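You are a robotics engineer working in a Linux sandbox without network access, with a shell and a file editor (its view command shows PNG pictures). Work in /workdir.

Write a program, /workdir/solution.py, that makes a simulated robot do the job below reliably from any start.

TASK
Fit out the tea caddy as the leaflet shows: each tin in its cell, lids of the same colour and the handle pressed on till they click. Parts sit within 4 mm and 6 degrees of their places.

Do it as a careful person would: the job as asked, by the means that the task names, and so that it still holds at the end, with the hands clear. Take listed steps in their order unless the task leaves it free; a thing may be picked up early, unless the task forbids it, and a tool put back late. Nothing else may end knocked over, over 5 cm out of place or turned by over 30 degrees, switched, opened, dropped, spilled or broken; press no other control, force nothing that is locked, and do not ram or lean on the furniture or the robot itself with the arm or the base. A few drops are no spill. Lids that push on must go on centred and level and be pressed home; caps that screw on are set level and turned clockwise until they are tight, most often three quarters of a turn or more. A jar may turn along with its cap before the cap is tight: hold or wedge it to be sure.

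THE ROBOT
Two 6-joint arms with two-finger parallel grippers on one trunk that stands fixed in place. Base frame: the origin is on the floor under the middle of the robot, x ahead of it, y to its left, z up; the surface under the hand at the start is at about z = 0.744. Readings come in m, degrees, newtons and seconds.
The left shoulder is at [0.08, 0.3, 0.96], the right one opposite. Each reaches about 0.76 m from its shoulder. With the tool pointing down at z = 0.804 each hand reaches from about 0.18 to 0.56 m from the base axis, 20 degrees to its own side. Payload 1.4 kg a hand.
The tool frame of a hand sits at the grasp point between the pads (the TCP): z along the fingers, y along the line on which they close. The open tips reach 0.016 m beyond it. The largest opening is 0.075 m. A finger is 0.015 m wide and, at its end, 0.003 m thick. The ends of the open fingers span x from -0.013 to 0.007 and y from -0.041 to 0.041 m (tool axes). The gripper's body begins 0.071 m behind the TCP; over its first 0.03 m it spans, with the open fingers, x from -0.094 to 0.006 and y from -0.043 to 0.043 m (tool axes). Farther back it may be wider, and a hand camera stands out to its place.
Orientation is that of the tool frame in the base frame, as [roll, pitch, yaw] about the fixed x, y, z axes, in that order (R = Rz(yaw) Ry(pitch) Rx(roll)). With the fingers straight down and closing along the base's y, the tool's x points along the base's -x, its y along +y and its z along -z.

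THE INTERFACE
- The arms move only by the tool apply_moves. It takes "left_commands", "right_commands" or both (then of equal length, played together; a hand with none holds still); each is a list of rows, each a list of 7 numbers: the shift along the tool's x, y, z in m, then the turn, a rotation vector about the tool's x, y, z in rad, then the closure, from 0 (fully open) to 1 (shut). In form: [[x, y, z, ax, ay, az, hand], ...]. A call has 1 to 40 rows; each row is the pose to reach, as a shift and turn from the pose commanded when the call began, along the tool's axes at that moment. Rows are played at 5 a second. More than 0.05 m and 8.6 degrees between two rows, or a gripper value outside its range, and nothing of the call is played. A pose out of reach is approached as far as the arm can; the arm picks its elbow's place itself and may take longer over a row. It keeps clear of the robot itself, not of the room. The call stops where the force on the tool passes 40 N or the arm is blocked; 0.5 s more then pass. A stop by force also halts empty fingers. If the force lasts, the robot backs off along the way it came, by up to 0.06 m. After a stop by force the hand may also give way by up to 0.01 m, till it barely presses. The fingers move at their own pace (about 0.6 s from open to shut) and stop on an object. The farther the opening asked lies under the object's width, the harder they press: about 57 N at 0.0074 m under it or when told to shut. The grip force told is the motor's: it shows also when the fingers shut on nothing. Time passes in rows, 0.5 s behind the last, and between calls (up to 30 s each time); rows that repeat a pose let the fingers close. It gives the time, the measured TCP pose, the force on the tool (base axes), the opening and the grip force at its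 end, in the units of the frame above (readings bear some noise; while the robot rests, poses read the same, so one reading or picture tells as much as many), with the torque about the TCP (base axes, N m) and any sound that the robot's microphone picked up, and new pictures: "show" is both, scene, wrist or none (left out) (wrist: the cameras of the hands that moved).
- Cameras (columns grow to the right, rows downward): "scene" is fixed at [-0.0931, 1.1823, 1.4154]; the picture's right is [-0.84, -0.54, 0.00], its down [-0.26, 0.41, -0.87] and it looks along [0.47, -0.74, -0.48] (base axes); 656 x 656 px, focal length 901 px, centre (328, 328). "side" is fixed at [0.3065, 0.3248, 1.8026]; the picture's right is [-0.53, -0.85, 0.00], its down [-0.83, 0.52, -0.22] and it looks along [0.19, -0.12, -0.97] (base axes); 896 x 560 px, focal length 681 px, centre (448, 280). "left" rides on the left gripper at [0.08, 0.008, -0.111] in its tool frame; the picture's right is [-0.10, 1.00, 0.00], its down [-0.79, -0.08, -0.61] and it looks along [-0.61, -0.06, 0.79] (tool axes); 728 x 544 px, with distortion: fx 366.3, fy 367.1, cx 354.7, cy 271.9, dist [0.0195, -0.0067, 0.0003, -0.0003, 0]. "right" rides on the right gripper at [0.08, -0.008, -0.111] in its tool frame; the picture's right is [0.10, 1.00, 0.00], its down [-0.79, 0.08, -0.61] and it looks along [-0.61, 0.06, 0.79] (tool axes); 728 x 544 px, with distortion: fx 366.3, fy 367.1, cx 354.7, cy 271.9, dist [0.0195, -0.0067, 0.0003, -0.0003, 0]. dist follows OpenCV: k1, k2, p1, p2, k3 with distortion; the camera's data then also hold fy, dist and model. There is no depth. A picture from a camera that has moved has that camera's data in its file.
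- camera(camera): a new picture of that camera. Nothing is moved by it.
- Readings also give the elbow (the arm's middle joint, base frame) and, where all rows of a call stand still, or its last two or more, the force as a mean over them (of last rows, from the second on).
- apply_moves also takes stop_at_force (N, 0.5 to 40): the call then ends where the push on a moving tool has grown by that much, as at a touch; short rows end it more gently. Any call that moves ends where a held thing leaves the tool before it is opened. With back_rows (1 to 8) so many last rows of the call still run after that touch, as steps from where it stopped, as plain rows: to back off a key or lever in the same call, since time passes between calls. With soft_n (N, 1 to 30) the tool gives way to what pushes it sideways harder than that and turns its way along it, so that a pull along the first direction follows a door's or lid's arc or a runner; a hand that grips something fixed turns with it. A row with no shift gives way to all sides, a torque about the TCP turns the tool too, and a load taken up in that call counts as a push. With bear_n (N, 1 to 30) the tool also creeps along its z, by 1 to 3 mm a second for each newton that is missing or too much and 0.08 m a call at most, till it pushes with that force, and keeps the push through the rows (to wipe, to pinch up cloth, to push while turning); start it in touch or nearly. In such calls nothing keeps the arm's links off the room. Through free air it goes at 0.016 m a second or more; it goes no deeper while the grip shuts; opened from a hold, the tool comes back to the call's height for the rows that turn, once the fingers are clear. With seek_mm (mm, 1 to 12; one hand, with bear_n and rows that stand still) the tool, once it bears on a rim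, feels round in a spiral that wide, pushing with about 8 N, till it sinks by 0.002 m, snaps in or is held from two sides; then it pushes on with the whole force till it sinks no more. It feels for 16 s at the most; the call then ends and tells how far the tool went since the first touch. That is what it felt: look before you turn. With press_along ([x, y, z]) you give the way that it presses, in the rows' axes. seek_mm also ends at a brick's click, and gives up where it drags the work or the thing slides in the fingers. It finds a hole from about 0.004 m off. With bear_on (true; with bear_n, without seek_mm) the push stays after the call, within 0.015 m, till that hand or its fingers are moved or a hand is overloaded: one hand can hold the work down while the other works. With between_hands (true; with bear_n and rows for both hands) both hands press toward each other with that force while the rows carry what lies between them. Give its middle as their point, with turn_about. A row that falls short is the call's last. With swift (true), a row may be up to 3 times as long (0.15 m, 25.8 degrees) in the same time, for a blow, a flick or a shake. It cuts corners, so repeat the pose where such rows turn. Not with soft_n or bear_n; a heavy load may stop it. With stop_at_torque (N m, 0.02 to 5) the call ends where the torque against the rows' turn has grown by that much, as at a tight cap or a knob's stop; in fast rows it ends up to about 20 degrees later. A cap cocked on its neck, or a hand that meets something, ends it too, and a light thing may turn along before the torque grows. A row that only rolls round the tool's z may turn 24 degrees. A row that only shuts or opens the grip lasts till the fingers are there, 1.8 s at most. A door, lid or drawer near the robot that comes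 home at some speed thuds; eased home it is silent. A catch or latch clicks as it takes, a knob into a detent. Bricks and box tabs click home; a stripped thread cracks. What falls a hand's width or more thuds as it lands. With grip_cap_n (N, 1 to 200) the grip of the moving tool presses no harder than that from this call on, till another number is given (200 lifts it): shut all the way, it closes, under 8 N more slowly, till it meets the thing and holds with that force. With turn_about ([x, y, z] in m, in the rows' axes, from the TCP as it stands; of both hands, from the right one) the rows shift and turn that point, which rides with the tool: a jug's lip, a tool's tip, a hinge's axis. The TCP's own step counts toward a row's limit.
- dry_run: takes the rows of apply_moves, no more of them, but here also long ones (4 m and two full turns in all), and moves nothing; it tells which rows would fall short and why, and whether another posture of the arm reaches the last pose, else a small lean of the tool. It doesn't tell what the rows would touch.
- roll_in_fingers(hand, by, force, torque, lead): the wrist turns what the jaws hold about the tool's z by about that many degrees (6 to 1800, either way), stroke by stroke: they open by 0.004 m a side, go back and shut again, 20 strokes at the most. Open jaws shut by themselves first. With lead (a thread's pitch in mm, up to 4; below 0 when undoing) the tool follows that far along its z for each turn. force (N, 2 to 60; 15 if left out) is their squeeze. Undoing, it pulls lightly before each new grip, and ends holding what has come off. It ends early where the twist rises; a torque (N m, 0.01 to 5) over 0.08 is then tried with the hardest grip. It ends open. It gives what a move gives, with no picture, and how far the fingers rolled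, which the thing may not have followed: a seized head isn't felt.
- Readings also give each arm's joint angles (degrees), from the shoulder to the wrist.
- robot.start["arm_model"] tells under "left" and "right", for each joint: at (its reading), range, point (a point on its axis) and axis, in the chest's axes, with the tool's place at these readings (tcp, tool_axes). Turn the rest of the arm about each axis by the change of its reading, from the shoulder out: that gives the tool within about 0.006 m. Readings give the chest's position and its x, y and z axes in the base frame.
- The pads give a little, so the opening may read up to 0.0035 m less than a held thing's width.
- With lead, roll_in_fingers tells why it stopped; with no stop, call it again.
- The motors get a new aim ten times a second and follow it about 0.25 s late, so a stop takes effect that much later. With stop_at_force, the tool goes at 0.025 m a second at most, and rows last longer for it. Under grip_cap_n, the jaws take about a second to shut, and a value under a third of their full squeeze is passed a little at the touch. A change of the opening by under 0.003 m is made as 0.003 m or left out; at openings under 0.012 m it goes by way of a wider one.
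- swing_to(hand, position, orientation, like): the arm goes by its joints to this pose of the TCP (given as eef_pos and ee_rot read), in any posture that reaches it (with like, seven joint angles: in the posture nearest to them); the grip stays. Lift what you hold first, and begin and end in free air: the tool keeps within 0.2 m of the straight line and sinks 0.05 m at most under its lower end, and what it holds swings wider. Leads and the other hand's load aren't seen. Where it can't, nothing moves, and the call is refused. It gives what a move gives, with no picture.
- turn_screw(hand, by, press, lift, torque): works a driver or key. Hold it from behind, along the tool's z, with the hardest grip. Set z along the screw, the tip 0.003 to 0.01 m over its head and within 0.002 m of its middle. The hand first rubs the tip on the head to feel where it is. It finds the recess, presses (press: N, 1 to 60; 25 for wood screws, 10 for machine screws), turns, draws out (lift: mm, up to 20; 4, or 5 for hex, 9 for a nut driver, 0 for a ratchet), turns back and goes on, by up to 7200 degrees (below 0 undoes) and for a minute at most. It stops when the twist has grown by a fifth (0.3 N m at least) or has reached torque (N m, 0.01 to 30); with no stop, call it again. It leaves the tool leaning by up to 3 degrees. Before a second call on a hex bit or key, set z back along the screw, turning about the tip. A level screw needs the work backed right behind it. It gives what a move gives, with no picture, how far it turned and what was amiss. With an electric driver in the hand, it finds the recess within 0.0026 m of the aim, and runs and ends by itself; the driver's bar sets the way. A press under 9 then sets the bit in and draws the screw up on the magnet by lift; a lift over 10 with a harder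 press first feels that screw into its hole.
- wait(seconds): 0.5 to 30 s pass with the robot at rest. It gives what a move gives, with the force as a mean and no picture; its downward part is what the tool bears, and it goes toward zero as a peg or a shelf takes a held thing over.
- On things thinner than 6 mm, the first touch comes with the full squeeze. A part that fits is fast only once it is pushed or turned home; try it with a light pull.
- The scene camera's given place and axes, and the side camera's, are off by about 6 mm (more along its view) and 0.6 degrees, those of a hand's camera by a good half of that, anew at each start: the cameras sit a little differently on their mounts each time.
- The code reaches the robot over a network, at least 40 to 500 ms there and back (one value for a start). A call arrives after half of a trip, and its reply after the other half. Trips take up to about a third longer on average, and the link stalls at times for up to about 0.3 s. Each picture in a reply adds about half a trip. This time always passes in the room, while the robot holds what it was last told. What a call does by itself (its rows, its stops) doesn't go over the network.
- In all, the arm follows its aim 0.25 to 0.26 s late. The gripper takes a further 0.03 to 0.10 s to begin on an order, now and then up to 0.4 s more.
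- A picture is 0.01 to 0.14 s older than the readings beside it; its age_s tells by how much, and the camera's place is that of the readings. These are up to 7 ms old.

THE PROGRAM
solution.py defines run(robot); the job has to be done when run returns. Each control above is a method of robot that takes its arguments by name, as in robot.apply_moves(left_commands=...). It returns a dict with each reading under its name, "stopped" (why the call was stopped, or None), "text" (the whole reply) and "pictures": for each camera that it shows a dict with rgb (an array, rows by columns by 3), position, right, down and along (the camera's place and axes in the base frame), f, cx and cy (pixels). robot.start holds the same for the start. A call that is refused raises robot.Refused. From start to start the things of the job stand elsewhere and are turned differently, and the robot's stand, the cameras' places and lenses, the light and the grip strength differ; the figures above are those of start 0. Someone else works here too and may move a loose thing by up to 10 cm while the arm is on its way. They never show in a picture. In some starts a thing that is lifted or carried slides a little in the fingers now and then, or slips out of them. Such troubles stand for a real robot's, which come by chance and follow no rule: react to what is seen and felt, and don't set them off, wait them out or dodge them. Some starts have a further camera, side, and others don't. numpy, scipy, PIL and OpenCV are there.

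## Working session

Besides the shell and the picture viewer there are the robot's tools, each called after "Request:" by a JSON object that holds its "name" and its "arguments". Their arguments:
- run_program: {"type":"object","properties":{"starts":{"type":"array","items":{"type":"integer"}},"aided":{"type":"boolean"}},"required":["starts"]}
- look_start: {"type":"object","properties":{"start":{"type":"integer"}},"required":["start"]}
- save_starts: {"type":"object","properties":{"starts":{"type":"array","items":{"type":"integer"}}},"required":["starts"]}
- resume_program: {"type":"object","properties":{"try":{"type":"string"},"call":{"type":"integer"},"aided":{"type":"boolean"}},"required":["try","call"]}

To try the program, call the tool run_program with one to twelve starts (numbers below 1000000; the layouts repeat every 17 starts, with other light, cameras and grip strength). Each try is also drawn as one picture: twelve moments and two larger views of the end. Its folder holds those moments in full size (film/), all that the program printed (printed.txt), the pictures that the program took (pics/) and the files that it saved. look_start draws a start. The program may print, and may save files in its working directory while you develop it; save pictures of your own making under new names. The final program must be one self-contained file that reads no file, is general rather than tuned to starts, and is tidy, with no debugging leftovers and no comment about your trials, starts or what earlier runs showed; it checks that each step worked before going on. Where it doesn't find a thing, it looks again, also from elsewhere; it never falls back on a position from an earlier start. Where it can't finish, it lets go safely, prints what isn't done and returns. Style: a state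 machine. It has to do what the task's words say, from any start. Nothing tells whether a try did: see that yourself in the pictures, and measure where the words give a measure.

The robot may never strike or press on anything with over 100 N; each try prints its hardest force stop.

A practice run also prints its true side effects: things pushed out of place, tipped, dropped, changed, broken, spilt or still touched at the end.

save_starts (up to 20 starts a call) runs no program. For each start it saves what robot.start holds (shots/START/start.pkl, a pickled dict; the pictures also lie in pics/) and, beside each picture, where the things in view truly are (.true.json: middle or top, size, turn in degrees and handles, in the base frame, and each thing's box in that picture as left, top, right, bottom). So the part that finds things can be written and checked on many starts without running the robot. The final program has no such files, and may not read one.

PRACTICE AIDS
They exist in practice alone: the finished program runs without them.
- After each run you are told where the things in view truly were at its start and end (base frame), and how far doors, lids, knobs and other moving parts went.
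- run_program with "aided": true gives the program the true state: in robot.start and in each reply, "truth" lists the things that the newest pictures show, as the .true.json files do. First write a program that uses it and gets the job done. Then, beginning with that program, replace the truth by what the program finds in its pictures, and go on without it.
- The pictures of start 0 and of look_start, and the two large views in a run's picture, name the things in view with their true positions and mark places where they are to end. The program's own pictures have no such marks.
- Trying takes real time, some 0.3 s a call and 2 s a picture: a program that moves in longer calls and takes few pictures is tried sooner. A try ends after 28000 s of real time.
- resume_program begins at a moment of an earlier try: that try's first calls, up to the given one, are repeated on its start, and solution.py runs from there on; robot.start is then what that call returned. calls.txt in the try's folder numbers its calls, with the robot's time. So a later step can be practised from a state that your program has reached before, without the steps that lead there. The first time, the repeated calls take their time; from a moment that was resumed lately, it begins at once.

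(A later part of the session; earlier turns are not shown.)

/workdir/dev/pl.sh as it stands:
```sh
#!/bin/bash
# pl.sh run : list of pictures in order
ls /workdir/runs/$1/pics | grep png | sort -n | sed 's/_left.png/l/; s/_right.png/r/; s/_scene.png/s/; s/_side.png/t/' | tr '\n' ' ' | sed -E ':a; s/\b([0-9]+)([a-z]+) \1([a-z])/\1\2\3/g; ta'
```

```bash
cd /workdir; cat src/h_strategy.py
```

```text
# ---------------------------------------------------------------- choosing the next move

@dataclass
class Handling:
    """How a kind of thing is taken. The fingers close along the y of each of its sites, unless they only press."""
    width: float
    opening: float
    parting: float
    tilts: range
    offsets: tuple
    heights: tuple
    spins: int
    lift: float
    sites: tuple = (np.eye(4),)
    rolls: tuple = (0,)
    dodge: tuple = (0, 0)
    squeeze: float = 0.0
    slides: bool = False
    press: float = 0.0
    backing: float = 0.0

    @cached_property
    def choices(self):
        return grid(range(len(self.sites)), self.tilts, self.offsets, self.heights, self.rolls).T

    @cached_property
    def turns(self):
        return turn("z", np.arange(self.spins) * 2 * np.pi / self.spins)

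    @cached_property
    def grips(self):
        """The tool's poses on the thing, by turn and choice."""
        site, tilt, offset, height, roll = self.choices
        tools = slanted(tilt * DEG) @ turn("z", roll * DEG) @ shift(*-PAD_POINT)
        ends = np.vstack([FINGER_END + (0, side * (self.opening / 2 + 3), 0) for side in SIDES])
        tools = shift(offset, 0, height - carry(tools, ends)[..., 2].min(1)) @ tools
        return self.turns[:, None] @ np.array(self.sites)[site.astype(int)] @ tools

    @cached_property
    def takes(self):
        """The grips as they are made: in the rack, the hand shifts and leans away from what stands behind."""
        return shift(y=-self.dodge[0]) @ turn("x", self.dodge[1] * DEG) @ self.grips

    @cached_property
    def costs(self):
        _, tilt, offset, height, _ = self.choices
        return (tilt / 40) ** 2 + np.abs(offset) / 28 + (height - min(self.heights)) / 15


ACROSS = turn("z", 90 * DEG)
WALLS = tuple(turn("z", k * 90 * DEG) @ shift(y=middle) for k, middle in enumerate((60.7, 95.7) * 2))
HANDLING = {
    DIVIDERS[0]: Handling(5, 24, 13, range(-30, 51, 5), (-60, -48, -12, 0, 12, 48, 60), (22,), 2, 52, dodge=(3.5, 6)),
    **dict.fromkeys(DIVIDERS[1:], Handling(5, 22, 13, range(-30, 51, 5), (-34, -27, -20, 20, 27, 34), (23,), 2, 52,
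                                           dodge=(0, 3))),
    **dict.fromkeys(TINS, Handling(50, 72, 55, range(-16, 69, 6), (0,), (46, 52), 36, 54, squeeze=46)),
    **dict.fromkeys(LIDS, Handling(51, 72, 56, range(-16, 55, 5), (0,), (3,), 36, 28)),
    "handle": Handling(18, 40, 36, range(-30, 51, 5), (-30, -15, 0, 15, 30), (GRIP_HEIGHT - 12,), 2, 34, dodge=(-2, 3)),
    "caddy": Handling(19, 40, 26, range(-20, 61, 10), (-30, 0, 30), (24,), 1, 35, WALLS, slides=True),
    "rack": Handling(0, 70, 70, range(-5, 56, 5), (0,), (RACK_TOP + 2,), 1, 35, (shift(y=-62) @ ACROSS,),
                     slides=True, press=10)}
HOOKING = Handling(0, 70, 70, range(10, 61, 5), (-4, 0, 4, 8), (30, 33), 1, 35, (shift(y=-66) @ ACROSS,), slides=True)
RIGHTING = replace(HANDLING[TINS[0]], opening=68, tilts=range(-150, 151, 10), heights=(30, 40))
BY_A_LEG = Handling(4, 30, 30, range(-160, 161, 10), (-4, 4), (30, 45, 60), 2, 40,
                    tuple(shift(side * 98.7) @ ACROSS for side in SIDES), backing=45)
NIPPING = replace(HANDLING[TINS[0]], tilts=range(50, 73, 2), offsets=(-8, -4, 0), heights=(49, 52, 55),
                  lift=24, squeeze=43)
DRAGGING = Handling(0, 14, 14, range(58, 79, 5), (-15, -10, -5, 0), (LID_HEIGHT + 2,), 36, 25, rolls=(-90, 90),
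                    slides=True, press=4)
RAKING = replace(DRAGGING, tilts=range(52, 77, 3), offsets=(24,))
TOWING = replace(HANDLING["handle"], tilts=range(35, 71, 5), offsets=(-30, -60, -75), dodge=(0, 0), lift=80)


@dataclass
class Seat:
    """A thing's place on its parent: how deep it goes in, with how much play, and whether it clicks."""
    parent: str
    pose: np.ndarray
    depth: float = 0.0
    play: float = 5.0
    clicks: bool = False


@dataclass
class Move:
    """The grip is the tool's pose on the thing as it is taken, the hold its pose over the seat."""
    name: str
    hand: str
    handling: Handling
    grip: np.ndarray
    hold: np.ndarray
    seat: Seat
    cost: float


LID_SEAT, HANDLE_SEAT = 61.5, 23.5
STEPS = (*zip(DIVIDERS), TINS[:3], TINS[3:], LIDS, ("handle",))
PARKING_COST, SLIDING_COST, AWKWARD_COST = 3.0, 3.0, 9.0
NO_POINTS = np.zeros((0, 3))
EASY_REACH, FULL_REACH = 690.0, 740.0
LEG_GAP = 12.0
ASTRIDE = shift(LEG_GAP - 71.5, 0, 9)


def leaflet(front):
    """Each part's seat; front is 1 if the caddy's label faces its -y, else -1."""
    return {DIVIDERS[0]: Seat("caddy", shift(z=FLOOR), RIM - FLOOR, 0.6),
            **{name: Seat("caddy", shift(side * PITCH / 2, 0, FLOOR) @ ACROSS, RIM - FLOOR, 0.6)
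               for name, side in zip(DIVIDERS[1:], SIDES)},
            **{tin: Seat("caddy", shift(*front * cell, FLOOR), RIM - FLOOR, 2.0)
               for tin, cell in zip(TINS, CELLS.values())},
            **{lid: Seat(tin, shift(z=LID_SEAT), TIN_HEIGHT - LID_SEAT, 1.4, True) for lid, tin in zip(LIDS, TINS)},
            "handle": Seat("caddy", shift(z=HANDLE_SEAT), RIM - HANDLE_SEAT, 0.7, True)}


def from_shoulder(hand, points):
    return norm(points[..., :2] - SHOULDER[hand][:2], axis=-1)


def stretch(hand, points):
    """A cost for working far from the shoulder or very near it."""
    distance = from_shoulder(hand, points)
    return (np.maximum(distance - 470, 0) / 130) ** 3 + (np.maximum(300 - distance, 0) / 40) ** 2


def outline(name):
    shape = SHAPES[name]
    return Shape.sample(wires(box(*zip(shape.low[:2], shape.high[:2]), 0)))[:, :3]


def feet(name, poses):
    """Points near the table along the middle of a thing in these poses."""
    length, width = SHAPES[name].high[:2]
    return carry(poses, grid(np.linspace(-1, 1, 5) * (length - width), [0], [5]))


def footprint_gap(name, poses, points):
    """How far the points are, seen from above, from a box-shaped thing in each of these poses."""
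    shape, local = SHAPES[name], carry(inv(poses), points)
    return norm(np.maximum(np.maximum(shape.low - local, local - shape.high), 0)[..., :2], axis=-1)


class Strategy:
    """Picks the next move. Where a part is out of reach, it or the rack or the caddy is first brought nearer."""

    def __init__(self, planner):
        self.planner, self.world, self.ground = planner, planner.world, planner.ground
        self.seats, self.todo = leaflet(1), []
        self.goals, self.begun, self.arranged = {}, [], False
        self.visited = {name: [] for name in SHAPES}

    def handling(self, name):
        if self.toppled(name):
            return RIGHTING if name in TINS else BY_A_LEG
        if name in RACKED and name in self.loose():
            return replace(HANDLING[name], dodge=(0, 0))
        return HOOKING if name == "rack" and DIVIDERS[-1] in self.world.riders(name) else HANDLING[name]

    def toppled(self, name):
        return lean(self.world.pose(name)) > 45 * DEG

    def loose(self):
        return [name for name in self.world.riders("table") if name in self.seats]

    def whole(self, name):
        """A thing and, for the caddy, all that has been fitted into it."""
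        return {name, *self.seats} - {*self.todo, *self.loose()} if name == "caddy" else {name}

    def in_caddy(self, name):
        seat = self.seats[name]
        return seat.pose if seat.parent == "caddy" else self.in_caddy(seat.parent) @ seat.pose

    def next_move(self, todo):
        self.todo = todo
        move = None if self.arranged else self.rearranging()
        self.arranged = not move
        move = move or self.fitting() or self.rearranging(urgency=10)
        if move:
            self.visited[move.name].append(self.world.pose(move.name))
            self.begun = [] if move.seat.depth else self.begun
        return move

    def fitting(self):
        """The move for a part of the leaflet's next step, far seats first, or one that prepares it."""
        step = [name for name in next(step for step in STEPS if self.todo[0] in step) if name in self.todo]
        if "handle" in step and self.toppled("handle"):
            return self.righting("handle")
        step.sort(key=lambda name: -(self.world.pose("caddy") @ self.in_caddy(name))[0, 3])
        for name in step:
            move = self.best_move(name, [(self.seats[name], 0)])
            if move:
                awkward = [name] if move.cost > AWKWARD_COST and name in self.loose() else []
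                return next(filter(None, map(self.fetching, awkward + self.walled_in(move))), move)
        for name in step:
            move = (not self.toppled(name) and self.unblocking(name, [(self.seats[name], 0)])
                    or name in self.loose() and self.fetching(name) or name in TINS and self.towing(name))
            if move:
                return move
        return None

    def best_move(self, name, seats, handling=None, ignoring=()):
        """The cheapest way to take a thing to one of the seats, each of which comes with a cost."""
        world, pose_costs, handling, moves = self.world, self.planner.pose_costs, handling or self.handling(name), []
        start, fitted = world.pose(name), self.whole("caddy")
        ignoring = {*ignoring, *fitted} if "caddy" in ignoring else set(ignoring)
        dodged = set(world.riders("rack")) - {name} if name in world.riders("rack") else set()
        for hand in HANDS:
            taking = pose_costs(hand, start @ handling.takes, handling.opening, handling.lift, dodged | ignoring)
            usable = np.isfinite(taking).any(0)
            taking = (taking + handling.costs)[:, usable]
            takes, grips = handling.takes[:, usable], handling.grips[:, usable]
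            for seat, extra in seats:
                if taking.min(initial=np.inf) + extra >= min([move.cost for move in moves], default=np.inf):
                    break
                goal = world.pose(seat.parent) @ seat.pose
                gone = {name, *world.riders(name), *(ignoring - fitted if seat.depth else ignoring)}
                giving = pose_costs(hand, goal @ grips, handling.parting, handling.lift, gone)
                if seat.depth:
                    giving += unsteadiness(world.joints_for(hand, goal @ grips), seat.play)
                if handling.slides:
                    halfway = part_way(start, goal, 0.5) @ grips
                    costs = taking + np.maximum(giving, pose_costs(hand, halfway, handling.parting, 0, gone))
                else:
                    costs = taking + giving.min(0)
                spin, choice = np.unravel_index(costs.argmin(), costs.shape)
                if np.isfinite(costs.min()):
                    turned = seat.pose @ handling.turns[0 if handling.slides else giving[:, choice].argmin()]
                    moves.append(Move(name, hand, handling, takes[spin, choice], grips[spin * handling.slides, choice],
                                      replace(seat, pose=turned), costs.min() + extra))
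        return min(moves, key=lambda move: move.cost, default=None)

    def redirected(self, move, seats):
        """The move to the first free one of the seats that the hand can bring its load to as it holds it."""
        world, handling = self.world, move.handling
        for seat in seats:
            goal = world.pose(seat.parent) @ seat.pose
            costs = self.planner.pose_costs(move.hand, goal @ handling.turns @ inv(world.bodies[move.name].pose),
                                            handling.parting, handling.lift, (move.name,))
            free = seat.depth or world.clearance(feet(move.name, goal), world.riders("table"), 80).min() > 30
            if free and np.isfinite(costs.min()):
                return replace(move, seat=replace(seat, pose=seat.pose @ handling.turns[costs.argmin()]))
        return None

    def unblocking(self, name, seats, handling=None):
        """A move that clears away something which keeps the hand from taking a thing to one of the seats."""
        world = self.world
        others = [other for other in self.loose() if other != name]
        if name in self.loose() and not self.goals:
            others += ["rack", *world.riders("rack"), "caddy"]
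        move = self.best_move(name, seats, handling, others)
        if move is None:
            return None
        for other in others[::-1]:
            rest = [each for each in others if each != other]
            easier = self.swept(move, other)[0] > 3 and move or self.best_move(name, seats, handling, rest)
            move, others = (easier, rest) if easier else (move, others)
        return next(filter(None, (self.clearing(other, self.swept(move, other)[1]) for other in others)), None)

    def clearing(self, name, points):
        """A move that takes a thing away from the points."""
        if name in (*TINS, *LIDS, "handle"):
            return self.best_move(name, self.spots(name, keep_off=points))
        return self.rearranging(points)

    def swept(self, move, other):
        """How near the arm comes to another thing where a move is low, and the points that it passes there."""
        world, shares = self.world, np.linspace(0, 1, 5 if move.handling.slides else 2)[:, None]
        start, goal = world.pose(move.name) @ move.grip, world.pose(move.seat.parent) @ move.seat.pose @ move.hold
        joints = np.array(self.planner.descent(move.hand, part_way(start, goal, shares), move.handling.lift))
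        gaps, points = hand_clearance(world, move.hand, joints, move.handling.opening, set(SHAPES) - self.whole(other))
        return gaps.min(), points[0].reshape(-1, 3)

    def moving(self, name, seats, handling=None):
        return self.best_move(name, seats, handling) or self.unblocking(name, seats, handling)

    def walled_in(self, move):
        """The far things that no hand could get at any more after this move."""
        trial = self.world.copy()
        trial.put(move.name, move.seat.parent, move.seat.pose, spread())

        def within_reach(world, name):
            movable = {*self.loose(), "rack", *world.riders("rack")} - {name, move.name}
            return any(np.isfinite(Planner(world, self.ground).pose_costs(
                hand, world.pose(name) @ handling.grips, handling.opening, handling.lift, movable)).any()
                for handling, hand in product((HANDLING[name], NIPPING if name in TINS else DRAGGING), HANDS))

        return [name for name in self.loose() if name != move.name
                and min(stretch(hand, self.world.pose(name)[:3, 3]) for hand in HANDS) > 1
                and not within_reach(trial, name) and within_reach(self.world, name)]

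    def righting(self, name):
        """A move that stands a toppled thing up, or else lays it down where it can be taken more nearly end-on."""
        handling, spots = self.handling(name), self.spots(name, count=40)
        stands = spots if name in TINS else self.turned(name, spots, np.eye(4), range(0, 180, 45))
        beds = self.turned(name, spots, LYING[name][0], range(0, 360, 45))
        poses = self.world.pose("table") @ np.reshape([bed.pose for bed, _ in beds], (-1, 1, 1, 4, 4))
        at_present, onward = (
            np.min([self.planner.pose_costs(hand, tools, handling.opening, handling.lift, [name]) + handling.costs
                    for hand in HANDS], (0, -2, -1))
            for tools in (self.world.pose(name) @ handling.grips, poses @ handling.grips[::handling.spins // 2]))
        beds = [(bed, cost + 2 * more) for (bed, cost), more in zip(beds, onward) if more < at_present - 0.5]
        return self.moving(name, stands + sorted(beds, key=lambda bed: bed[1]))

    def turned(self, name, spots, rest, yaws):
        """Seats at the spots for a thing that rests so, at each of these headings that leaves it room."""
        world, shape, seats = self.world, SHAPES[name], []
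        others = [other for other in world.riders("table") if other != name]
        centred = shift(*-carry(rest, [shape.middle])[0, :2]) @ rest
        for (spot, cost), yaw in product(spots, yaws):
            pose = spot.pose @ turn("z", yaw * DEG) @ centred
            points = carry(world.pose("table") @ pose, grid(*np.linspace(shape.low, shape.high, 5).T))
            if self.ground.room(points).min() > 0 and world.clearance(points, others, 80).min() > 10:
                seats.append((replace(spot, pose=pose), cost))
        return seats

    def fetching(self, name):
        """A move that brings a thing nearer."""
        if self.toppled(name):
            return self.righting(name)
        spots = self.spots(name, nearer=True)
        move = self.moving(name, spots)
        if name in RACKED or move and move.cost < AWKWARD_COST:
            return move
        if name in LIDS:
            spots = self.spots(name, nearer=True, dragged=True)
            return self.moving(name, spots, RAKING) or self.moving(name, spots, DRAGGING) or move
        return self.moving(name, spots, NIPPING) or move

    def towing(self, name):
        """A move that sets the handle astride a tin beyond all reach, or one that clears the lane for its pull."""
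        world, pose = self.world, self.world.pose(name)
        distance, hand = min((from_shoulder(hand, pose[:3, 3]), hand) for hand in HANDS)
        bearing = np.arctan2(*(pose[:3, 3] - SHOULDER[hand])[1::-1])
        seat = Seat(name, turn("z", bearing - heading(pose)) @ ASTRIDE)
        ready = "handle" in self.todo and not (self.toppled("handle") or self.toppled(name))
        if (distance < FULL_REACH or not ready or len(self.visited["handle"]) > 3
                or not self.best_move("handle", [(seat, 0)], TOWING, ["caddy", *TINS, *LIDS])):
            return None
        lane = carry(pose @ seat.pose, grid(np.arange(EASY_REACH - distance - 135, 60, 10), (-25, 0, 25), [0]))
        for other in world.riders("table"):
            if other != name and world.clearance(lane, [other], 20).min() < 8:
                return self.clearing(other, lane)
        return self.moving("handle", [(seat, 0)], TOWING)

    def spots(self, name, nearer=False, dragged=False, keep_off=NO_POINTS, count=20):
        """Free places on the table for a tin, a lid or the handle, the best first; none where it has been twice."""
        world, here, table = self.world, self.world.pose(name), self.world.pose("table")
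        poses = table @ shift(*self.ground.cells.T) @ turn("z", heading(here))
        poses = poses[self.ground.room(feet(name, poses)).min(1) > 34]
        places, points = np.vstack([here[:3, 3], poses[:, :3, 3]]), feet(name, poses)
        if dragged:
            points += np.linspace(0, 0.8, 5)[:, None] * (feet(name, here) - points)
        cell = (self.goals.get("caddy", world.pose("caddy")) @ self.in_caddy(name))[:3, 3]
        at_present, *onward = np.min([stretch(hand, places) + stretch(hand, cell) for hand in HANDS], 0)
        gaps = world.clearance(points, [other for other in world.riders("table") if other != name], 80).ravel()
        for thing, goal in self.goals.items():
            gaps = np.minimum(gaps, self.sweep_gap(thing, goal, points.reshape(-1, 3)) - 8)
        low = keep_off[keep_off[:, 2] < table[2, 3] + SHAPES[name].high[2] + 15]
        gaps = np.minimum(gaps, KDTree(low[:, :2]).query(points[..., :2])[0].ravel() - 10)
        gaps, ways = gaps.reshape(-1, 5).min(1), norm(places[1:] - places[0], axis=1)
        costs = onward + ways / 300 + 3 * np.exp((38 - gaps) / 8)
        costs[(gaps < 38) | (nearer & (onward > at_present - 0.2)) | (dragged & (ways > 130))] = np.inf
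        costs[sum(alike(former, poses, 35, 180) for former in self.visited[name]) > 1] = np.inf
        spots = []
        while len(spots) < count and np.isfinite(costs.min(initial=np.inf)):
            best = poses[costs.argmin()]
            spots.append((Seat("table", inv(table) @ best, play=SHAPES[name].high[1] / 6), costs.min()))
            costs[norm(places[1:] - best[:3, 3], axis=1) < 35] = np.inf
        return spots

    def sweep_gap(self, name, goals, points):
        return np.min([footprint_gap(name, part_way(self.world.pose(name), goals, share), points)
                       for share in (0.25, 0.5, 0.75, 1)], 0)

    def in_the_way(self, name, goals, other):
        """Whether a slide to each goal would come too near a loose thing."""
        points = feet(other, self.world.pose(other))
        margin = np.minimum(footprint_gap(name, self.world.pose(name), points) - 2, 33)
        return (self.sweep_gap(name, goals, points) < margin).any(-1)

    def rearranging(self, keep_off=NO_POINTS, urgency=1):
        """The next move towards the arrangement that was begun, or else towards the best that can be."""
        candidates = chain(self.begun, islice(self.arrangements(keep_off, urgency), 8))
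        move = next(filter(None, map(self.towards, candidates)), None)
        self.begun, self.goals = [self.goals] if move and move.name not in self.goals else [], {}
        return move

    def towards(self, goals):
        """The first slide to these goals, or a move that clears its way."""
        seats = {name: [(Seat("table", inv(self.world.pose("table")) @ goal), 0)] for name, goal in goals.items()}
        slides = [self.best_move(name, seats[name], ignoring={*self.loose(), *goals} - {name}) for name in goals]
        if not all(slides):
            return None
        self.goals, name = goals, slides[0].name
        blocking = [other for other in self.loose() if self.in_the_way(name, goals[name], other)]
        if not blocking:
            return self.moving(name, seats[name])
        passed = self.swept(slides[0], name)[1]
        return next(filter(None, (self.moving(each, self.spots(each, keep_off=passed)) for each in blocking)), None)

    def restoring(self, name, home):
        """The slide that takes a thing back to where it stood, unless it is still near there."""
        way = (self.world.bodies[name].pose - home)[:3, 3]
        seats = [(Seat("table", shift(*short * unit(way)) @ home), short / 10) for short in range(0, 31, 10)]
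        return self.best_move(name, seats) if norm(way) > 40 else None

    def reach_costs(self, name, poses, holder=None):
        """For each pose of a thing, the postures' cost for each hand and grip that its holder leaves room for."""
        handling, costs, cramped = self.handling(name), [], False
        grips, opening = (handling.takes, handling.opening) if holder == "rack" else (handling.grips, handling.parting)
        if holder:
            points, margins = finger_probes(opening)
            points = carry((self.world.bodies[name].pose if holder == "rack" else self.in_caddy(name)) @ grips, points)
            cramped = (np.minimum(SHAPES[holder].distance(points), points[..., 2]) < margins + 0.5).any(-1)
        for hand in HANDS:
            low, high = (self.world.joints_for(hand, shift(z=z) @ poses[:, None, None] @ grips)
                         for z in (0, handling.lift))
            cost = np.where(cramped, np.inf, np.maximum(posture_cost(low), posture_cost(high)))
            if holder == "caddy":
                cost += unsteadiness(low, self.seats[name].play)
            costs.append(cost.min(1) + handling.costs / 2)
        return np.hstack(costs)

    def slides(self, name, poses):
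        """Of these poses, the present one and those to which a thing can be slid, with their costs."""
        start = self.world.pose(name)
        rims = carry(poses, outline(name))
        costs = SLIDING_COST + norm(rims - carry(start, outline(name)), axis=-1).mean(1) / 100
        costs += 0.3 * self.ground.risk(rims).sum(1)
        useful = (costs < 12) & ~alike(poses, start, 10, 5)
        poses, costs = poses[useful], costs[useful]
        costs += (self.reach_costs(name, poses) + self.reach_costs(name, start[None])).min(1)
        return np.vstack([start[None], poses[np.isfinite(costs)]]), np.r_[0, costs[np.isfinite(costs)]]

    def arrangements(self, keep_off, urgency):
        """Places for the caddy and the rack that are off the low points and save work in all, the best first.

        The work for the next part counts as many times as the urgency says.
        """
        caddy, rack = self.world.pose("caddy"), self.world.pose("rack")
        x, y, yaw = grid(range(-220, 41, 20), range(-160, 161, 20), (-24, -12, 0, 12, 24)).T
        caddies, rack_rim = shift(x, y) @ caddy @ turn("z", yaw * DEG), carry(rack, outline("rack"))
        margin = min(footprint_gap("caddy", caddy, rack_rim).min() - 1, 12)
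        caddies, caddy_costs = self.slides("caddy", caddies[self.sweep_gap("caddy", caddies, rack_rim).min(1) > margin])
        racks, rack_costs = self.slides("rack", rack @ shift(y=-np.arange(20, 300, 10)))
        heights = keep_off[:, 2] - caddy[2, 3] - 4
        top = FLOOR + LID_SEAT + LID_HEIGHT if self.whole("caddy") & set(TINS) else RIM
        caddy_costs[(footprint_gap("caddy", caddies, keep_off[heights < top]) < 10).any(1)] = np.inf
        rack_costs[(footprint_gap("rack", racks, keep_off[heights < RIM]) < 10).any(1)] = np.inf
        gaps = footprint_gap("caddy", caddies[:, None], carry(racks, outline("rack"))).min(-1)
        costs = np.where(np.minimum.accumulate(gaps, 1) > margin, caddy_costs[:, None] + rack_costs, np.inf)
        for name in self.todo:
            seats, weight = caddies @ self.in_caddy(name), urgency if name == self.todo[0] else 1
            if name in self.world.riders("rack"):
                taking = self.reach_costs(name, racks @ self.world.bodies[name].pose, "rack")
                costs += weight * np.minimum((self.reach_costs(name, seats, "caddy")[:, None] + taking).min(-1), 40)
            elif name in self.loose():
                giving = np.array([stretch(hand, seats[:, None, :3, 3]) for hand in HANDS])
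                taking = np.array([stretch(hand, self.world.pose(name)[None, None, :3, 3]) for hand in HANDS])
                parked = giving.min(0) + PARKING_COST
                blocked = self.in_the_way("caddy", caddies, name)[:, None] | self.in_the_way("rack", racks, name)
                costs += weight * np.where(blocked, parked, np.minimum((giving + taking).min(0) - taking.min(), parked))
        while costs.min() < costs[0, 0]:
            best = np.unravel_index(costs.argmin(), costs.shape)
            yield {name: poses[k] for name, poses, k in zip(("caddy", "rack"), (caddies, racks), best) if k}
            if best[0]:
                costs[1:][norm(caddies[1:, :3, 3] - caddies[best[0], :3, 3], axis=1) < 30] = np.inf
            else:
                costs[0, best[1]:] = np.inf
```

```bash
cd /workdir; dev/pl.sh 051_start1030 | tail -c 400; echo; cat dev/mo.py; python dev/mo.py 051_start1030 603_right 605_right 605_scene 605_left
```

```text
 435lr 438l 446l 449l 451l 457lr 461r 468r 471r 473r 475r 481lr 485l 493l 496l 498l 504lr 507l 514l 517l 519l 525lr 529r 531lrs 540lr 547lr 551r 555r 570lr 573r 575r 583r 585lrs 589r 591r 593r 599lr 603r 605lrs 614lrs 616lrs 618lrs 620lrs 622lrs 625lrs 627lrs 630lrs 633lrs 635lrs 637lrs 640lrs 642lrs 644lrs 646lrs 648lrs 650lrs 653lrs 656lrs 658lrs 661lrs 664lrs 666lrs 668lrs 671lrs 673lrs 675lrs 
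"""mo.py run name... : montage of raw pictures"""
import sys,cv2,numpy as np
run=sys.argv[1];ims=[]
for n in sys.argv[2:]:
    im=cv2.imread(f'/workdir/runs/{run}/pics/{n}.png')
    if 'left' in n or 'right' in n: im=im[::-1,::-1].copy()
    im=cv2.resize(im,(546,408) if len(sys.argv)>6 else (728,544));cv2.putText(im,n,(5,20),0,.6,(0,0,255),2);ims.append(im)
c=3 if len(ims)>4 else min(2,len(ims))
while len(ims)%c: ims.append(0*ims[0])
cv2.imwrite('/workdir/v/a.png',np.vstack([np.hstack(ims[i:i+c]) for i in range(0,len(ims),c)]))
```

View /workdir/v/a.png

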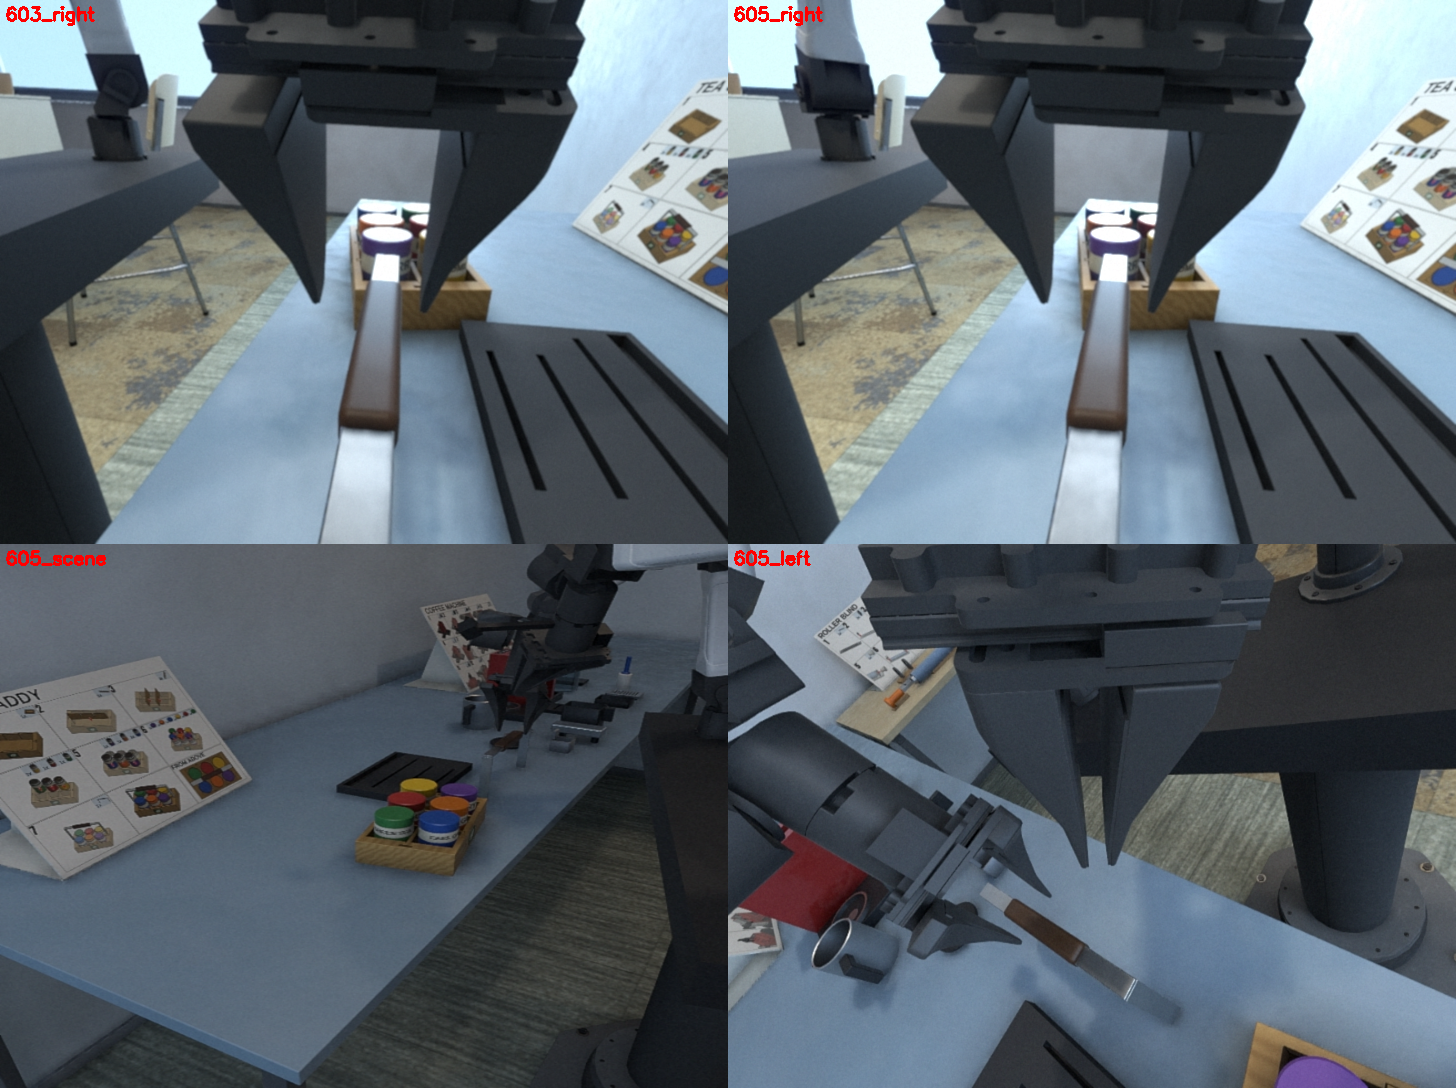

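```bash
cd /workdir; python dev/mo.py 051_start1030 614_right 614_scene 614_left 616_right 618_right 620_right
```

```text
(no output)
```

View /workdir/v/a.png

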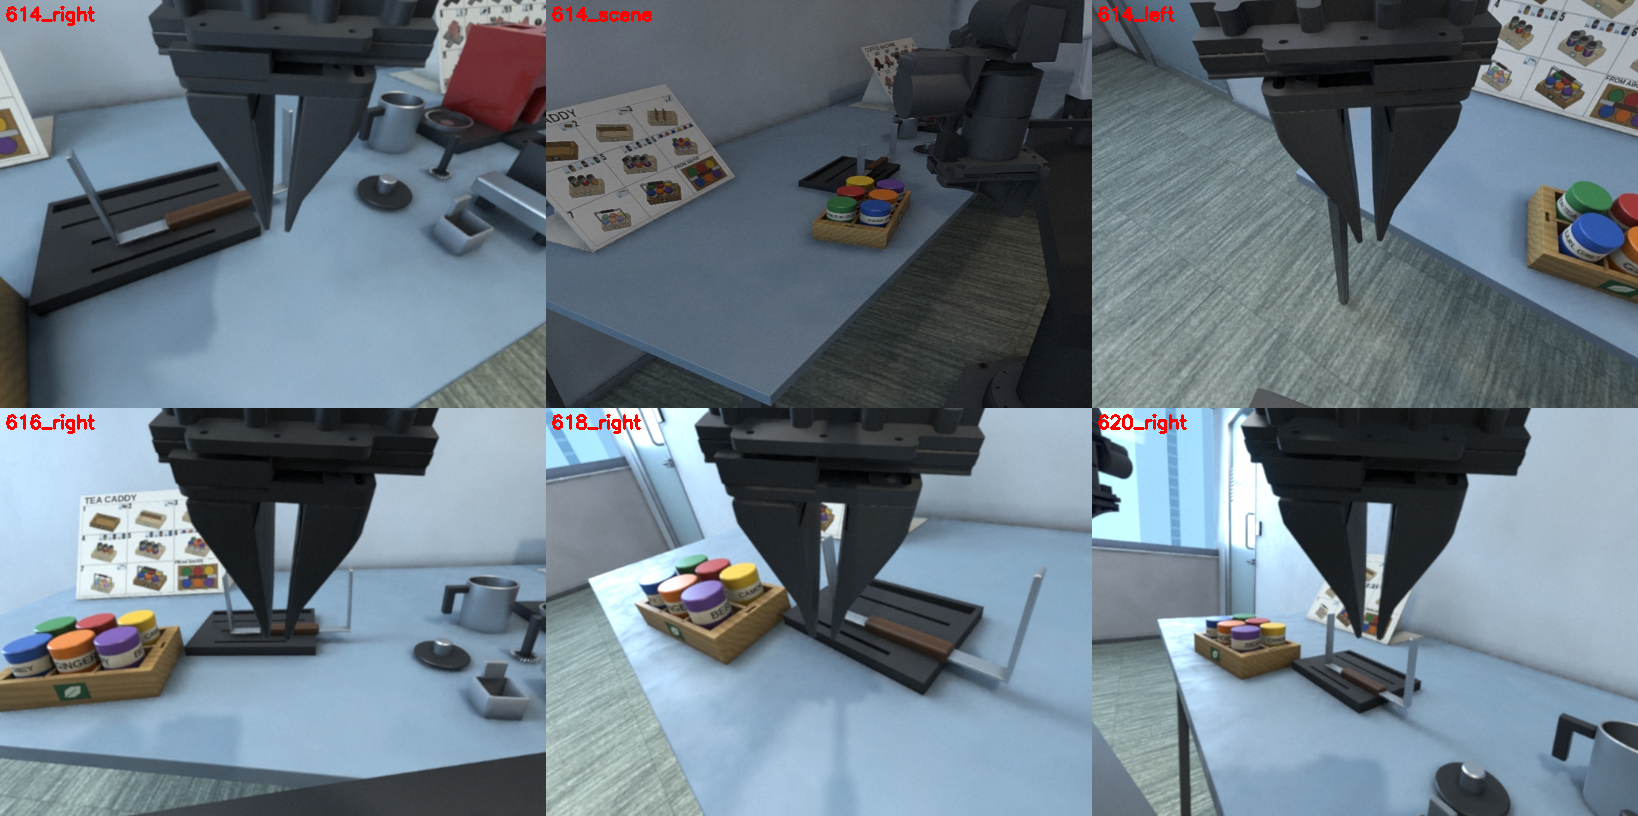

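```bash
cd /workdir; ls runs | awk -F_ '{print $1}' | sort | uniq -c | tail -32 | tr '\n' ';'; echo; for d in runs/0[2-5]*; do f=$d/printed.txt; [ -f $f ] || continue; n=$(grep -c "left the tool\|slipped out" $f); if [ $n -gt 0 ]; then echo "$(basename $d): $(grep -B400 -m1 'left the tool\|slipped out' $f | grep -a 'MOVE\|move ' | tail -1 | cut -c1-50) | $(grep -m2 'left the tool\|slipped out' $f | cut -c1-28 | tr '\n' ' ') | $(grep -a 'Not done\|fitted out' $f | cut -c1-40)"; fi; done
```

```text
      6 017;      8 018;     12 019;      1 020;      1 021;      1 022;      1 023;     10 024;     12 025;      1 026;      1 027;     12 028;     12 029;      6 030;     12 031;     12 032;      1 033;      1 034;     12 035;     12 036;      1 037;     12 038;      1 039;      1 040;      1 041;      1 042;     12 043;      2 047;     12 048;     12 049;      3 050;     12 051;
036_start1004:  | LIFT: stopped in row 9 (left  | The caddy is fitted out.
036_start1006:  | LIFT: stopped in row 8 (left  | The caddy is fitted out.
049_start1018:  | LIFT: stopped in row 6 (left  | Not done: handle
049_start1019:  | LIFT: stopped in row 8 (left CARRY: stopped in row 7 (rig  | Not done: orange tin, orange lid
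051_start1024:  | LIFT: stopped in row 10 (lef  | The caddy is fitted out.
051_start1025:  | CARRY: stopped in row 15 (le  | Not done: yellow tin, yellow lid
051_start1026:  | LIFT: stopped in row 8 (righ  | The caddy is fitted out.
051_start1030:  | LIFT: stopped in row 7 (righ  | Not done: handle
051_start1035:  | LIFT: stopped in row 10 (lef  | Not done: long divider, first short divi
```

```bash
cd /workdir; cat src/b_shapes.py | sed -n 95,201p; cat dev/tail.py
```

```text
    length, width, inner_length, inner_width, groove, depth = 105.0, 64.5, 86.4, 56.9, 3.15, 3.5
    solids = [box(length, width, (0, FLOOR))]
    lines = wires(box(length, width, (0, RIM))) + wires(box(inner_length, inner_width, (FLOOR, FLOOR)))
    for side in SIDES:
        solids += [box(length, (side * inner_width, side * width), (0, RIM)),
                   box((side * inner_length, side * length), width, (0, RIM))]
        lines += wires(box((side * 96.0, side * 101.4), 8.8, (RIM, RIM)))
        along = [-inner_length, *(x * PITCH / 2 + dx * groove for x, dx in product(SIDES, SIDES)), inner_length]
        across = [-inner_width, -groove, groove, inner_width]
        for stops, inward in (([(x, side * inner_width, RIM) for x in along], (0, side * depth, 0)),
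                              ([(side * inner_length, y, RIM) for y in across], (side * depth, 0, 0))):
            stops = np.array(stops)
            lines += [*stops.reshape(-1, 2, 3), *(stops[1:-1] + inward).reshape(-1, 2, 3)]
            lines += [(stop, (*stop[:2], FLOOR)) for stop in stops[1:-1]]
    return Shape(solids, lines, paint={"wood": grid(range(-96, 97, 32), range(-60, 61, 30), [RIM])})


def rack_shape():
    plate = box(108.1, (-95.9, 56.2), (0, RACK_TOP))
    paint = {"wood": grid(range(-54, 55, 18), (-80, -40, 0), [RACK_FLOOR + DIVIDER_HEIGHT]),
             "dark": np.vstack([grid((-100, -80, 80, 100), range(-88, -20, 20), [RACK_TOP]),
                                grid(range(-60, 61, 30), [-90], [RACK_TOP])])}
    return Shape([plate], wires(plate) + wires(box(102, (31.3, 49.2), (RACK_TOP, RACK_TOP))), paint=paint)


def divider_shape(length, notches, web):
    """A board with notches at the given places; the web is the span of height that they leave."""
    stops = [-length, *(x + side * 3.1 for x, side in product(notches, SIDES)), length]
    spans = [web if k % 2 else (0, DIVIDER_HEIGHT) for k in range(len(stops) - 1)]
    lower, upper = ([(x, span[k]) for *ends, span in zip(stops, stops[1:], spans) for x in ends] for k in (0, 1))
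    outline = [corner for corner in lower + upper[::-1] if (lower + upper).count(corner) == 1]
    lines = [((x0, y, z0), (x1, y, z1))
             for (x0, z0), (x1, z1) in zip(outline, outline[1:] + outline[:1]) for y in (-2.5, 2.5)]
    return Shape([box(ends, 2.5, span) for *ends, span in zip(stops, stops[1:], spans)],
                 lines + [((x, -2.5, z), (x, 2.5, z)) for x, z in outline],
                 paint={"wood": grid(np.linspace(4 - length, length - 4, 6), (-2.5, 2.5), (4, 19, 34))})


def handle_shape():
    legs = [box((side * 96.7, side * 100.7), 8, (0, GRIP_HEIGHT + 2)) for side in SIDES]
    bar, grip = (box(x, y, (GRIP_HEIGHT - z, GRIP_HEIGHT + z)) for x, y, z in ((100.7, 8, 2), (49.3, 8.9, 6.4)))
    return Shape([*legs, bar, grip], [line for solid in (*legs, bar, grip) for line in wires(solid)],
                 paint={"brown": np.vstack([grid(range(-44, 45, 11), (-8.9, 8.9), [GRIP_HEIGHT]),
                                            grid(range(-44, 45, 11), [0], [GRIP_HEIGHT + 6.4])])})


def tin_shape(colour):
    body = drum((25.2, 0), (25.2, 60.5), (23.6, 61.6))
    neck = drum((23.6, 61.6), (23.6, 68), (22, TIN_HEIGHT))
    return Shape([body, neck], rings=[(25.2, 1), (25.2, 40.3), (25.2, 58.6), (23.6, 61.6), (21.75, TIN_HEIGHT)],
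                 flanks=[(25.2, 1, 58)], paint={colour: drum((25.2, 6), (25.2, 20), (25.2, 34))})


def lid_shape(colour):
    return Shape([drum((25.7, 0), (25.7, 12.7), (24.3, LID_HEIGHT))], rings=[(25.5, 0), (25.6, 12.7)],
                 brows=[(24.4, LID_HEIGHT)], flanks=[(25.7, 0, 11), (25.7, 0, 12)],
                 paint={colour: drum((22, LID_HEIGHT), (12, LID_HEIGHT), (25.7, 7))})


def gripper_shape(opening):
    """A finger's corners are given as x, the distance behind the pad's face, and z."""
    tip, knee, hip = (7.05, 2.85, 15.9), (7.15, 7.6, -11.15), (7.5, 25.1, -53.9)
    heel, ankle, root = (-3.85, 0, 15.9), (-16.65, 0, 2.1), (-50.05, 2.25, -35)
    waist = [knee, (7, 0, -11), (-28, 1, -11), (-28, 7, -11)]
    pieces = [[tip, (7, 0, 15.9), heel, (-3.85, 2.8, 15.9), ankle, *waist],
              [*waist, root, hip, (7, 2, -54), (-68, 3, -54), (-68, 25, -54)]]
    outline = np.array([(tip, knee), (knee, hip), ((7.05, 0, 15.9), heel), (heel, ankle), (ankle, root)])
    solids = [box((-96, 6), 43, (-84, -66)), drum((29, -84), (29, -195)) - (44, 0, 0)]
    lines = []
    for side in SIDES:
        solids += [(np.array(piece) + (0, opening / 2, 0)) * (1, side, 1)
                   for piece in (*pieces, box((-96, 7.4), (2, 25), (-68, -54)))]
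        lines += list((outline + (0, opening / 2, 0)) * (1, side, 1))
    return Shape(solids + [box((-96, 7.4), opening / 2 + 3, (-70, -62))], lines)


ARM_SPHERES = ((1, (0, 0, 130), 50), (2, (0, 0, 0), 55), (2, (55, 0, 45), 50), (2, (120, 0, 55), 42),
               (2, (185, 0, 60), 42), (3, (0, 0, 0), 48), (3, (74, 0, 0), 42), (3, (74, 0, 68), 40),
               (6, (-44, 0, -110), 40), (6, (30, 0, -122), 22), (6, (88, 0, -120), 25))
HAND_SPHERES = ((6, (0, 0, -5), 42), *((6, (x, y, -60), 42) for x in (-20, -70) for y in (-30, 30)))


def spheres(hand, joints, table):
    """Centres and radii of spheres that are given by link, place and radius."""
    poses = links(hand, joints)
    return (np.concatenate([carry(poses[link], [place]) for link, place, _ in table], -2),
            np.array([radius for *_, radius in table]))


# ---------------------------------------------------------------- the parts, as the leaflet shows them

CELLS = dict(zip(("green", "red", "yellow", "blue", "orange", "purple"),
                 grid((PITCH / 2, -PITCH / 2), (-PITCH, 0, PITCH))[:, ::-1]))
DIVIDERS = ("long divider", "first short divider", "second short divider")
TINS = tuple(colour + " tin" for colour in CELLS)
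LIDS = tuple(colour + " lid" for colour in CELLS)
RACKED = dict(zip((*DIVIDERS, "handle"), (0, -40, -80, 40)))
SHAPES = {"caddy": caddy_shape(), "rack": rack_shape(),
          **{colour + " lid": lid_shape(colour) for colour in CELLS},
          **{colour + " tin": tin_shape(colour) for colour in CELLS},
          DIVIDERS[0]: divider_shape(89.0, (-PITCH / 2, PITCH / 2), (0, 18.2)),
          **{name: divider_shape(59.4, (0,), (19.9, DIVIDER_HEIGHT)) for name in DIVIDERS[1:]},
          "handle": handle_shape()}
LYING = {**dict.fromkeys(TINS, [shift(z=25.2) @ turn("y", 90 * DEG) @ shift(z=-20)]),
         "handle": [shift(z=8.9 + under) @ turn("x", angle * DEG) @ shift(z=-GRIP_HEIGHT)
                    for under, angle in ((0, 90), (0, 102), (RACK_TOP, 85))]}
LABEL = grid(range(-12, 13, 3), [-66], range(13, 32, 3))


# ================================================================ dev only
import pickle as _pk, time as _tm, traceback as _tb, sys as _sys, builtins as _bi
np.set_printoptions(precision=1, suppress=True, linewidth=200)
_LOG = []; _N = [0]; _TXT = []; _J = []; _T = [0]
def say(*a):
    _TXT.append('[%d %.0f] ' % (_N[0], _T[0]) + ' '.join(('%.2f' % x) if isinstance(x, float) else str(x) for x in a))
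def print(*a):
    say('PRINT', *a)
    if 'Not done' in a[0] or 'fitted out' in a[0]: _bi.print(a[0][:60], '| moves', _J[0].moves, 'setbacks', _J[0].setbacks)
class _Spy:
    def __init__(s, r): s._r = r; s.start = r.start; s.Refused = r.Refused; s._rec('start', {}, r.start)
    def _rec(s, f, kw, rep):
        rep = dict(rep); rep['pictures'] = {c: {k: v for k, v in d.items() if k != 'rgb'} for c, d in (rep.get('pictures') or {}).items()}
        _T[0] = rep.get('time_s', _T[0])
        _LOG.append(dict(n=_N[0], f=f, kw=kw, r=rep, by=_sys._getframe(4).f_code.co_name if f != 'start' else ''))
    def __getattr__(s, f):
        def call(*a, **kw):
            _snap()
            if _N[0] > 1500: raise RuntimeError('too many calls')
            _N[0] += 1; rep = getattr(s._r, f)(*a, **kw); s._rec(f, kw, rep)
            snd = [l for l in rep['text'].split('\n') if l and ('out of reach' in l or not l.startswith(('time_s', 'left', 'right', 'chest', 'truth', 'stops so'))) and 'png' not in l and 'icture' not in l]
            if rep.get('stopped') or snd: say('REPLY', rep.get('stopped'), str(snd)[:300])
            if _N[0] % 10 == 0: _dump(_N[0] % 200 == 0)
            return rep
        return call
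def _state(w):
    return dict(bodies={n: (b.parent, b.pose) for n, b in w.bodies.items()}, spans=dict(w.spans), values=deepcopy(w.values), cov=w.covariance.astype(np.float64), stance=dict(w.stance), slack=deepcopy(w.slack))
def _snap():
    if _J:
        j = _J[0]; w = j.world
        _LOG[-1].update(cmd=dict(j.arms.command), poses={n: w.pose(n) for n in [*w.bodies, *HANDS]}, parents={n: b.parent for n, b in w.bodies.items()}, bias=deepcopy(j.arms.bias), fric=deepcopy(j.arms.extra_friction))
def _dump(full=True):
    if full: _pk.dump(_LOG, open('log.pkl', 'wb'))
    open('log.txt', 'w').write('\n'.join(_TXT) + '\n')
def _wrap(cls, name, before=None, after=None):
    f = getattr(cls, name)
    def g(s, *a, **k):
        if before: before(s, *a, **k)
        r = f(s, *a, **k)
        if after: after(s, r, *a, **k)
        return r
    setattr(cls, name, g)
def _short(n): return ''.join(x[:2] if i == 0 else x[0].upper() for i, x in enumerate(n.split()))
def _mis(j):
    m = j.move
    if not m or m.name not in j.world.bodies: return ''
    r = inv(j.seat_pose()) @ j.world.pose(m.name)
    return '%s lean %s' % (j.misfit()[:1 if SHAPES[m.name].rings else 2].ravel(), r[:2, 2] / DEG) if norm(r[:3, 3]) < 70 else ''
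def _chosen(j, r):
    m = j.move
    if r is State.REACH:
        g = j.seat_pose() @ m.handling.grips[0, 0]
        say('== MOVE', m.name, m.hand, '->', m.seat.parent, 'cost %.1f tilt %.0f' % (m.cost, np.arccos(-m.grip[2, 2]) / DEG), 'from', j.world.pose(m.name)[:2, 3].round(), 'to', j.seat_pose()[:2, 3].round())
def _pre(j, pics, *a, **k): _LOG[-1]['world'] = _state(j.world)
_wrap(Job, 'choose', after=_chosen)
_wrap(Job, 'study', _pre, lambda j, r, p, *a, **k: say('  look', ''.join(x.camera[0] for x in p), ' '.join(_short(n) for n in SHAPES if n in r and (not j.move or n in (j.move.name, j.move.seat.parent, 'caddy', 'rack'))), len(r), _mis(j)))
_wrap(Job, 'survey', after=lambda j, r: _pk.dump((j.ground.views, j.ground.votes), open('map.pkl', 'wb')))
for _s in State:
    if _s.value not in ('choose', 'done'): _wrap(Job, _s.value, lambda j, s=_s: say(s.name))
def _err(A, hand, tool):
    _LOG[-1]['goal'] = tool; return A.slopes(hand) @ (A.world.joints_for(hand, tool) - A.joints(hand))
_S = [0]
_wrap(Arms, 'go', after=lambda A, r, hand, tool, *a, **k: say('  go', _err(A, hand, tool), _mis(_J[0])))
_wrap(Arms, 'settle', lambda *a, **k: _S.__setitem__(0, _N[0]), lambda A, r, hand, tool, *a, **k: say('  settle', _N[0] - _S[0], a[0], _err(A, hand, tool)))
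_wrap(Arms, 'dip', after=lambda A, r, hand, d: say('  dip', _mis(_J[0])))
_wrap(Arms, 'push', after=lambda A, r, hand, p, *F, **k: say('  push', np.array(F[-1]), 'felt', A.reply[hand + '_contact_force'], _mis(_J[0])))
_wrap(Arms, 'work_fingers', after=lambda A, r, hand, o: say('  fingers', o, A.opening(hand), A.reply.get(hand + '_grasp_force')))
def main(job): job.run()
def run(robot):
    job = Job(_Spy(robot)); _J.append(job)
    try: main(job)
    except Exception: say(_tb.format_exc()); _bi.print(_tb.format_exc()[-300:])
    finally: _snap(); _dump()
```

```bash
cd /workdir; n=0; for d in runs/0[1-5]*; do f=$d/log.txt; [ -f $f ] || continue; n=$((n+1)); awk -v d=$(basename $d) '/== MOVE/{m=$5" "$6; k++} /PRINT.*(left the tool|slipped out)/{s=s" | #"k" "m" "$4} /PRINT (Not done|The caddy is)/{e=$4" "$5" "$6" "$7} END{if(s) print d, s, "=>", e}' $f; done; echo $n
```

```text
017_start0  | #16 purple tin LIFT: => Not done: blue tin,
017_start29  | #10 blue tin LIFT: => Not done: blue tin,
017_start33  | #8 yellow tin LIFT: => Not done: yellow tin,
017_start7  | #25 blue tin LIFT: => Not done: blue tin,
018_start7  | #11 red tin LIFT: => 
019_start14  | #16 orange tin CARRY: => 
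019_start29  | #9 blue tin LIFT: => The caddy is fitted
019_start30  | #12 purple tin LIFT: => The caddy is fitted
019_start33  | #7 green tin LIFT: => The caddy is fitted
025_start0  | #6 yellow tin LIFT: => The caddy is fitted
025_start3  | #7 yellow tin CARRY: => The caddy is fitted
025_start9  | #9 yellow tin LIFT: => Not done: yellow tin,
028_start43  | #17 purple lid LIFT: => The caddy is fitted
029_start101  | #7 purple tin CARRY: => Not done: purple tin,
029_start104  | #1 orange tin LIFT: => The caddy is fitted
029_start107  | #12 orange tin LIFT: => The caddy is fitted
030_start108  | #20 purple tin LIFT: => Not done: handle 
030_start3  | #13 yellow tin LIFT: => Not done: purple tin,
031_start121  | #11 green tin LIFT: => The caddy is fitted
034_start129  | #4 handle right LIFT: => The caddy is fitted
035_start136  | #12 orange tin LIFT: => The caddy is fitted
035_start141  | #15 red tin LIFT: | #20 orange tin LIFT: => The caddy is fitted
037_start1002  | #5 red tin LIFT: => The caddy is fitted
038_start147  | #18 handle right CARRY: => Not done: handle 
038_start150  | #22 handle right CARRY: => Not done: handle 
038_start153  | #10 purple tin CARRY: => The caddy is fitted
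038_start156  | #7 yellow tin LIFT: => The caddy is fitted
048_start177  | #8 yellow tin LIFT: => The caddy is fitted
048_start253  | #1 blue tin LIFT: => The caddy is fitted
179
```

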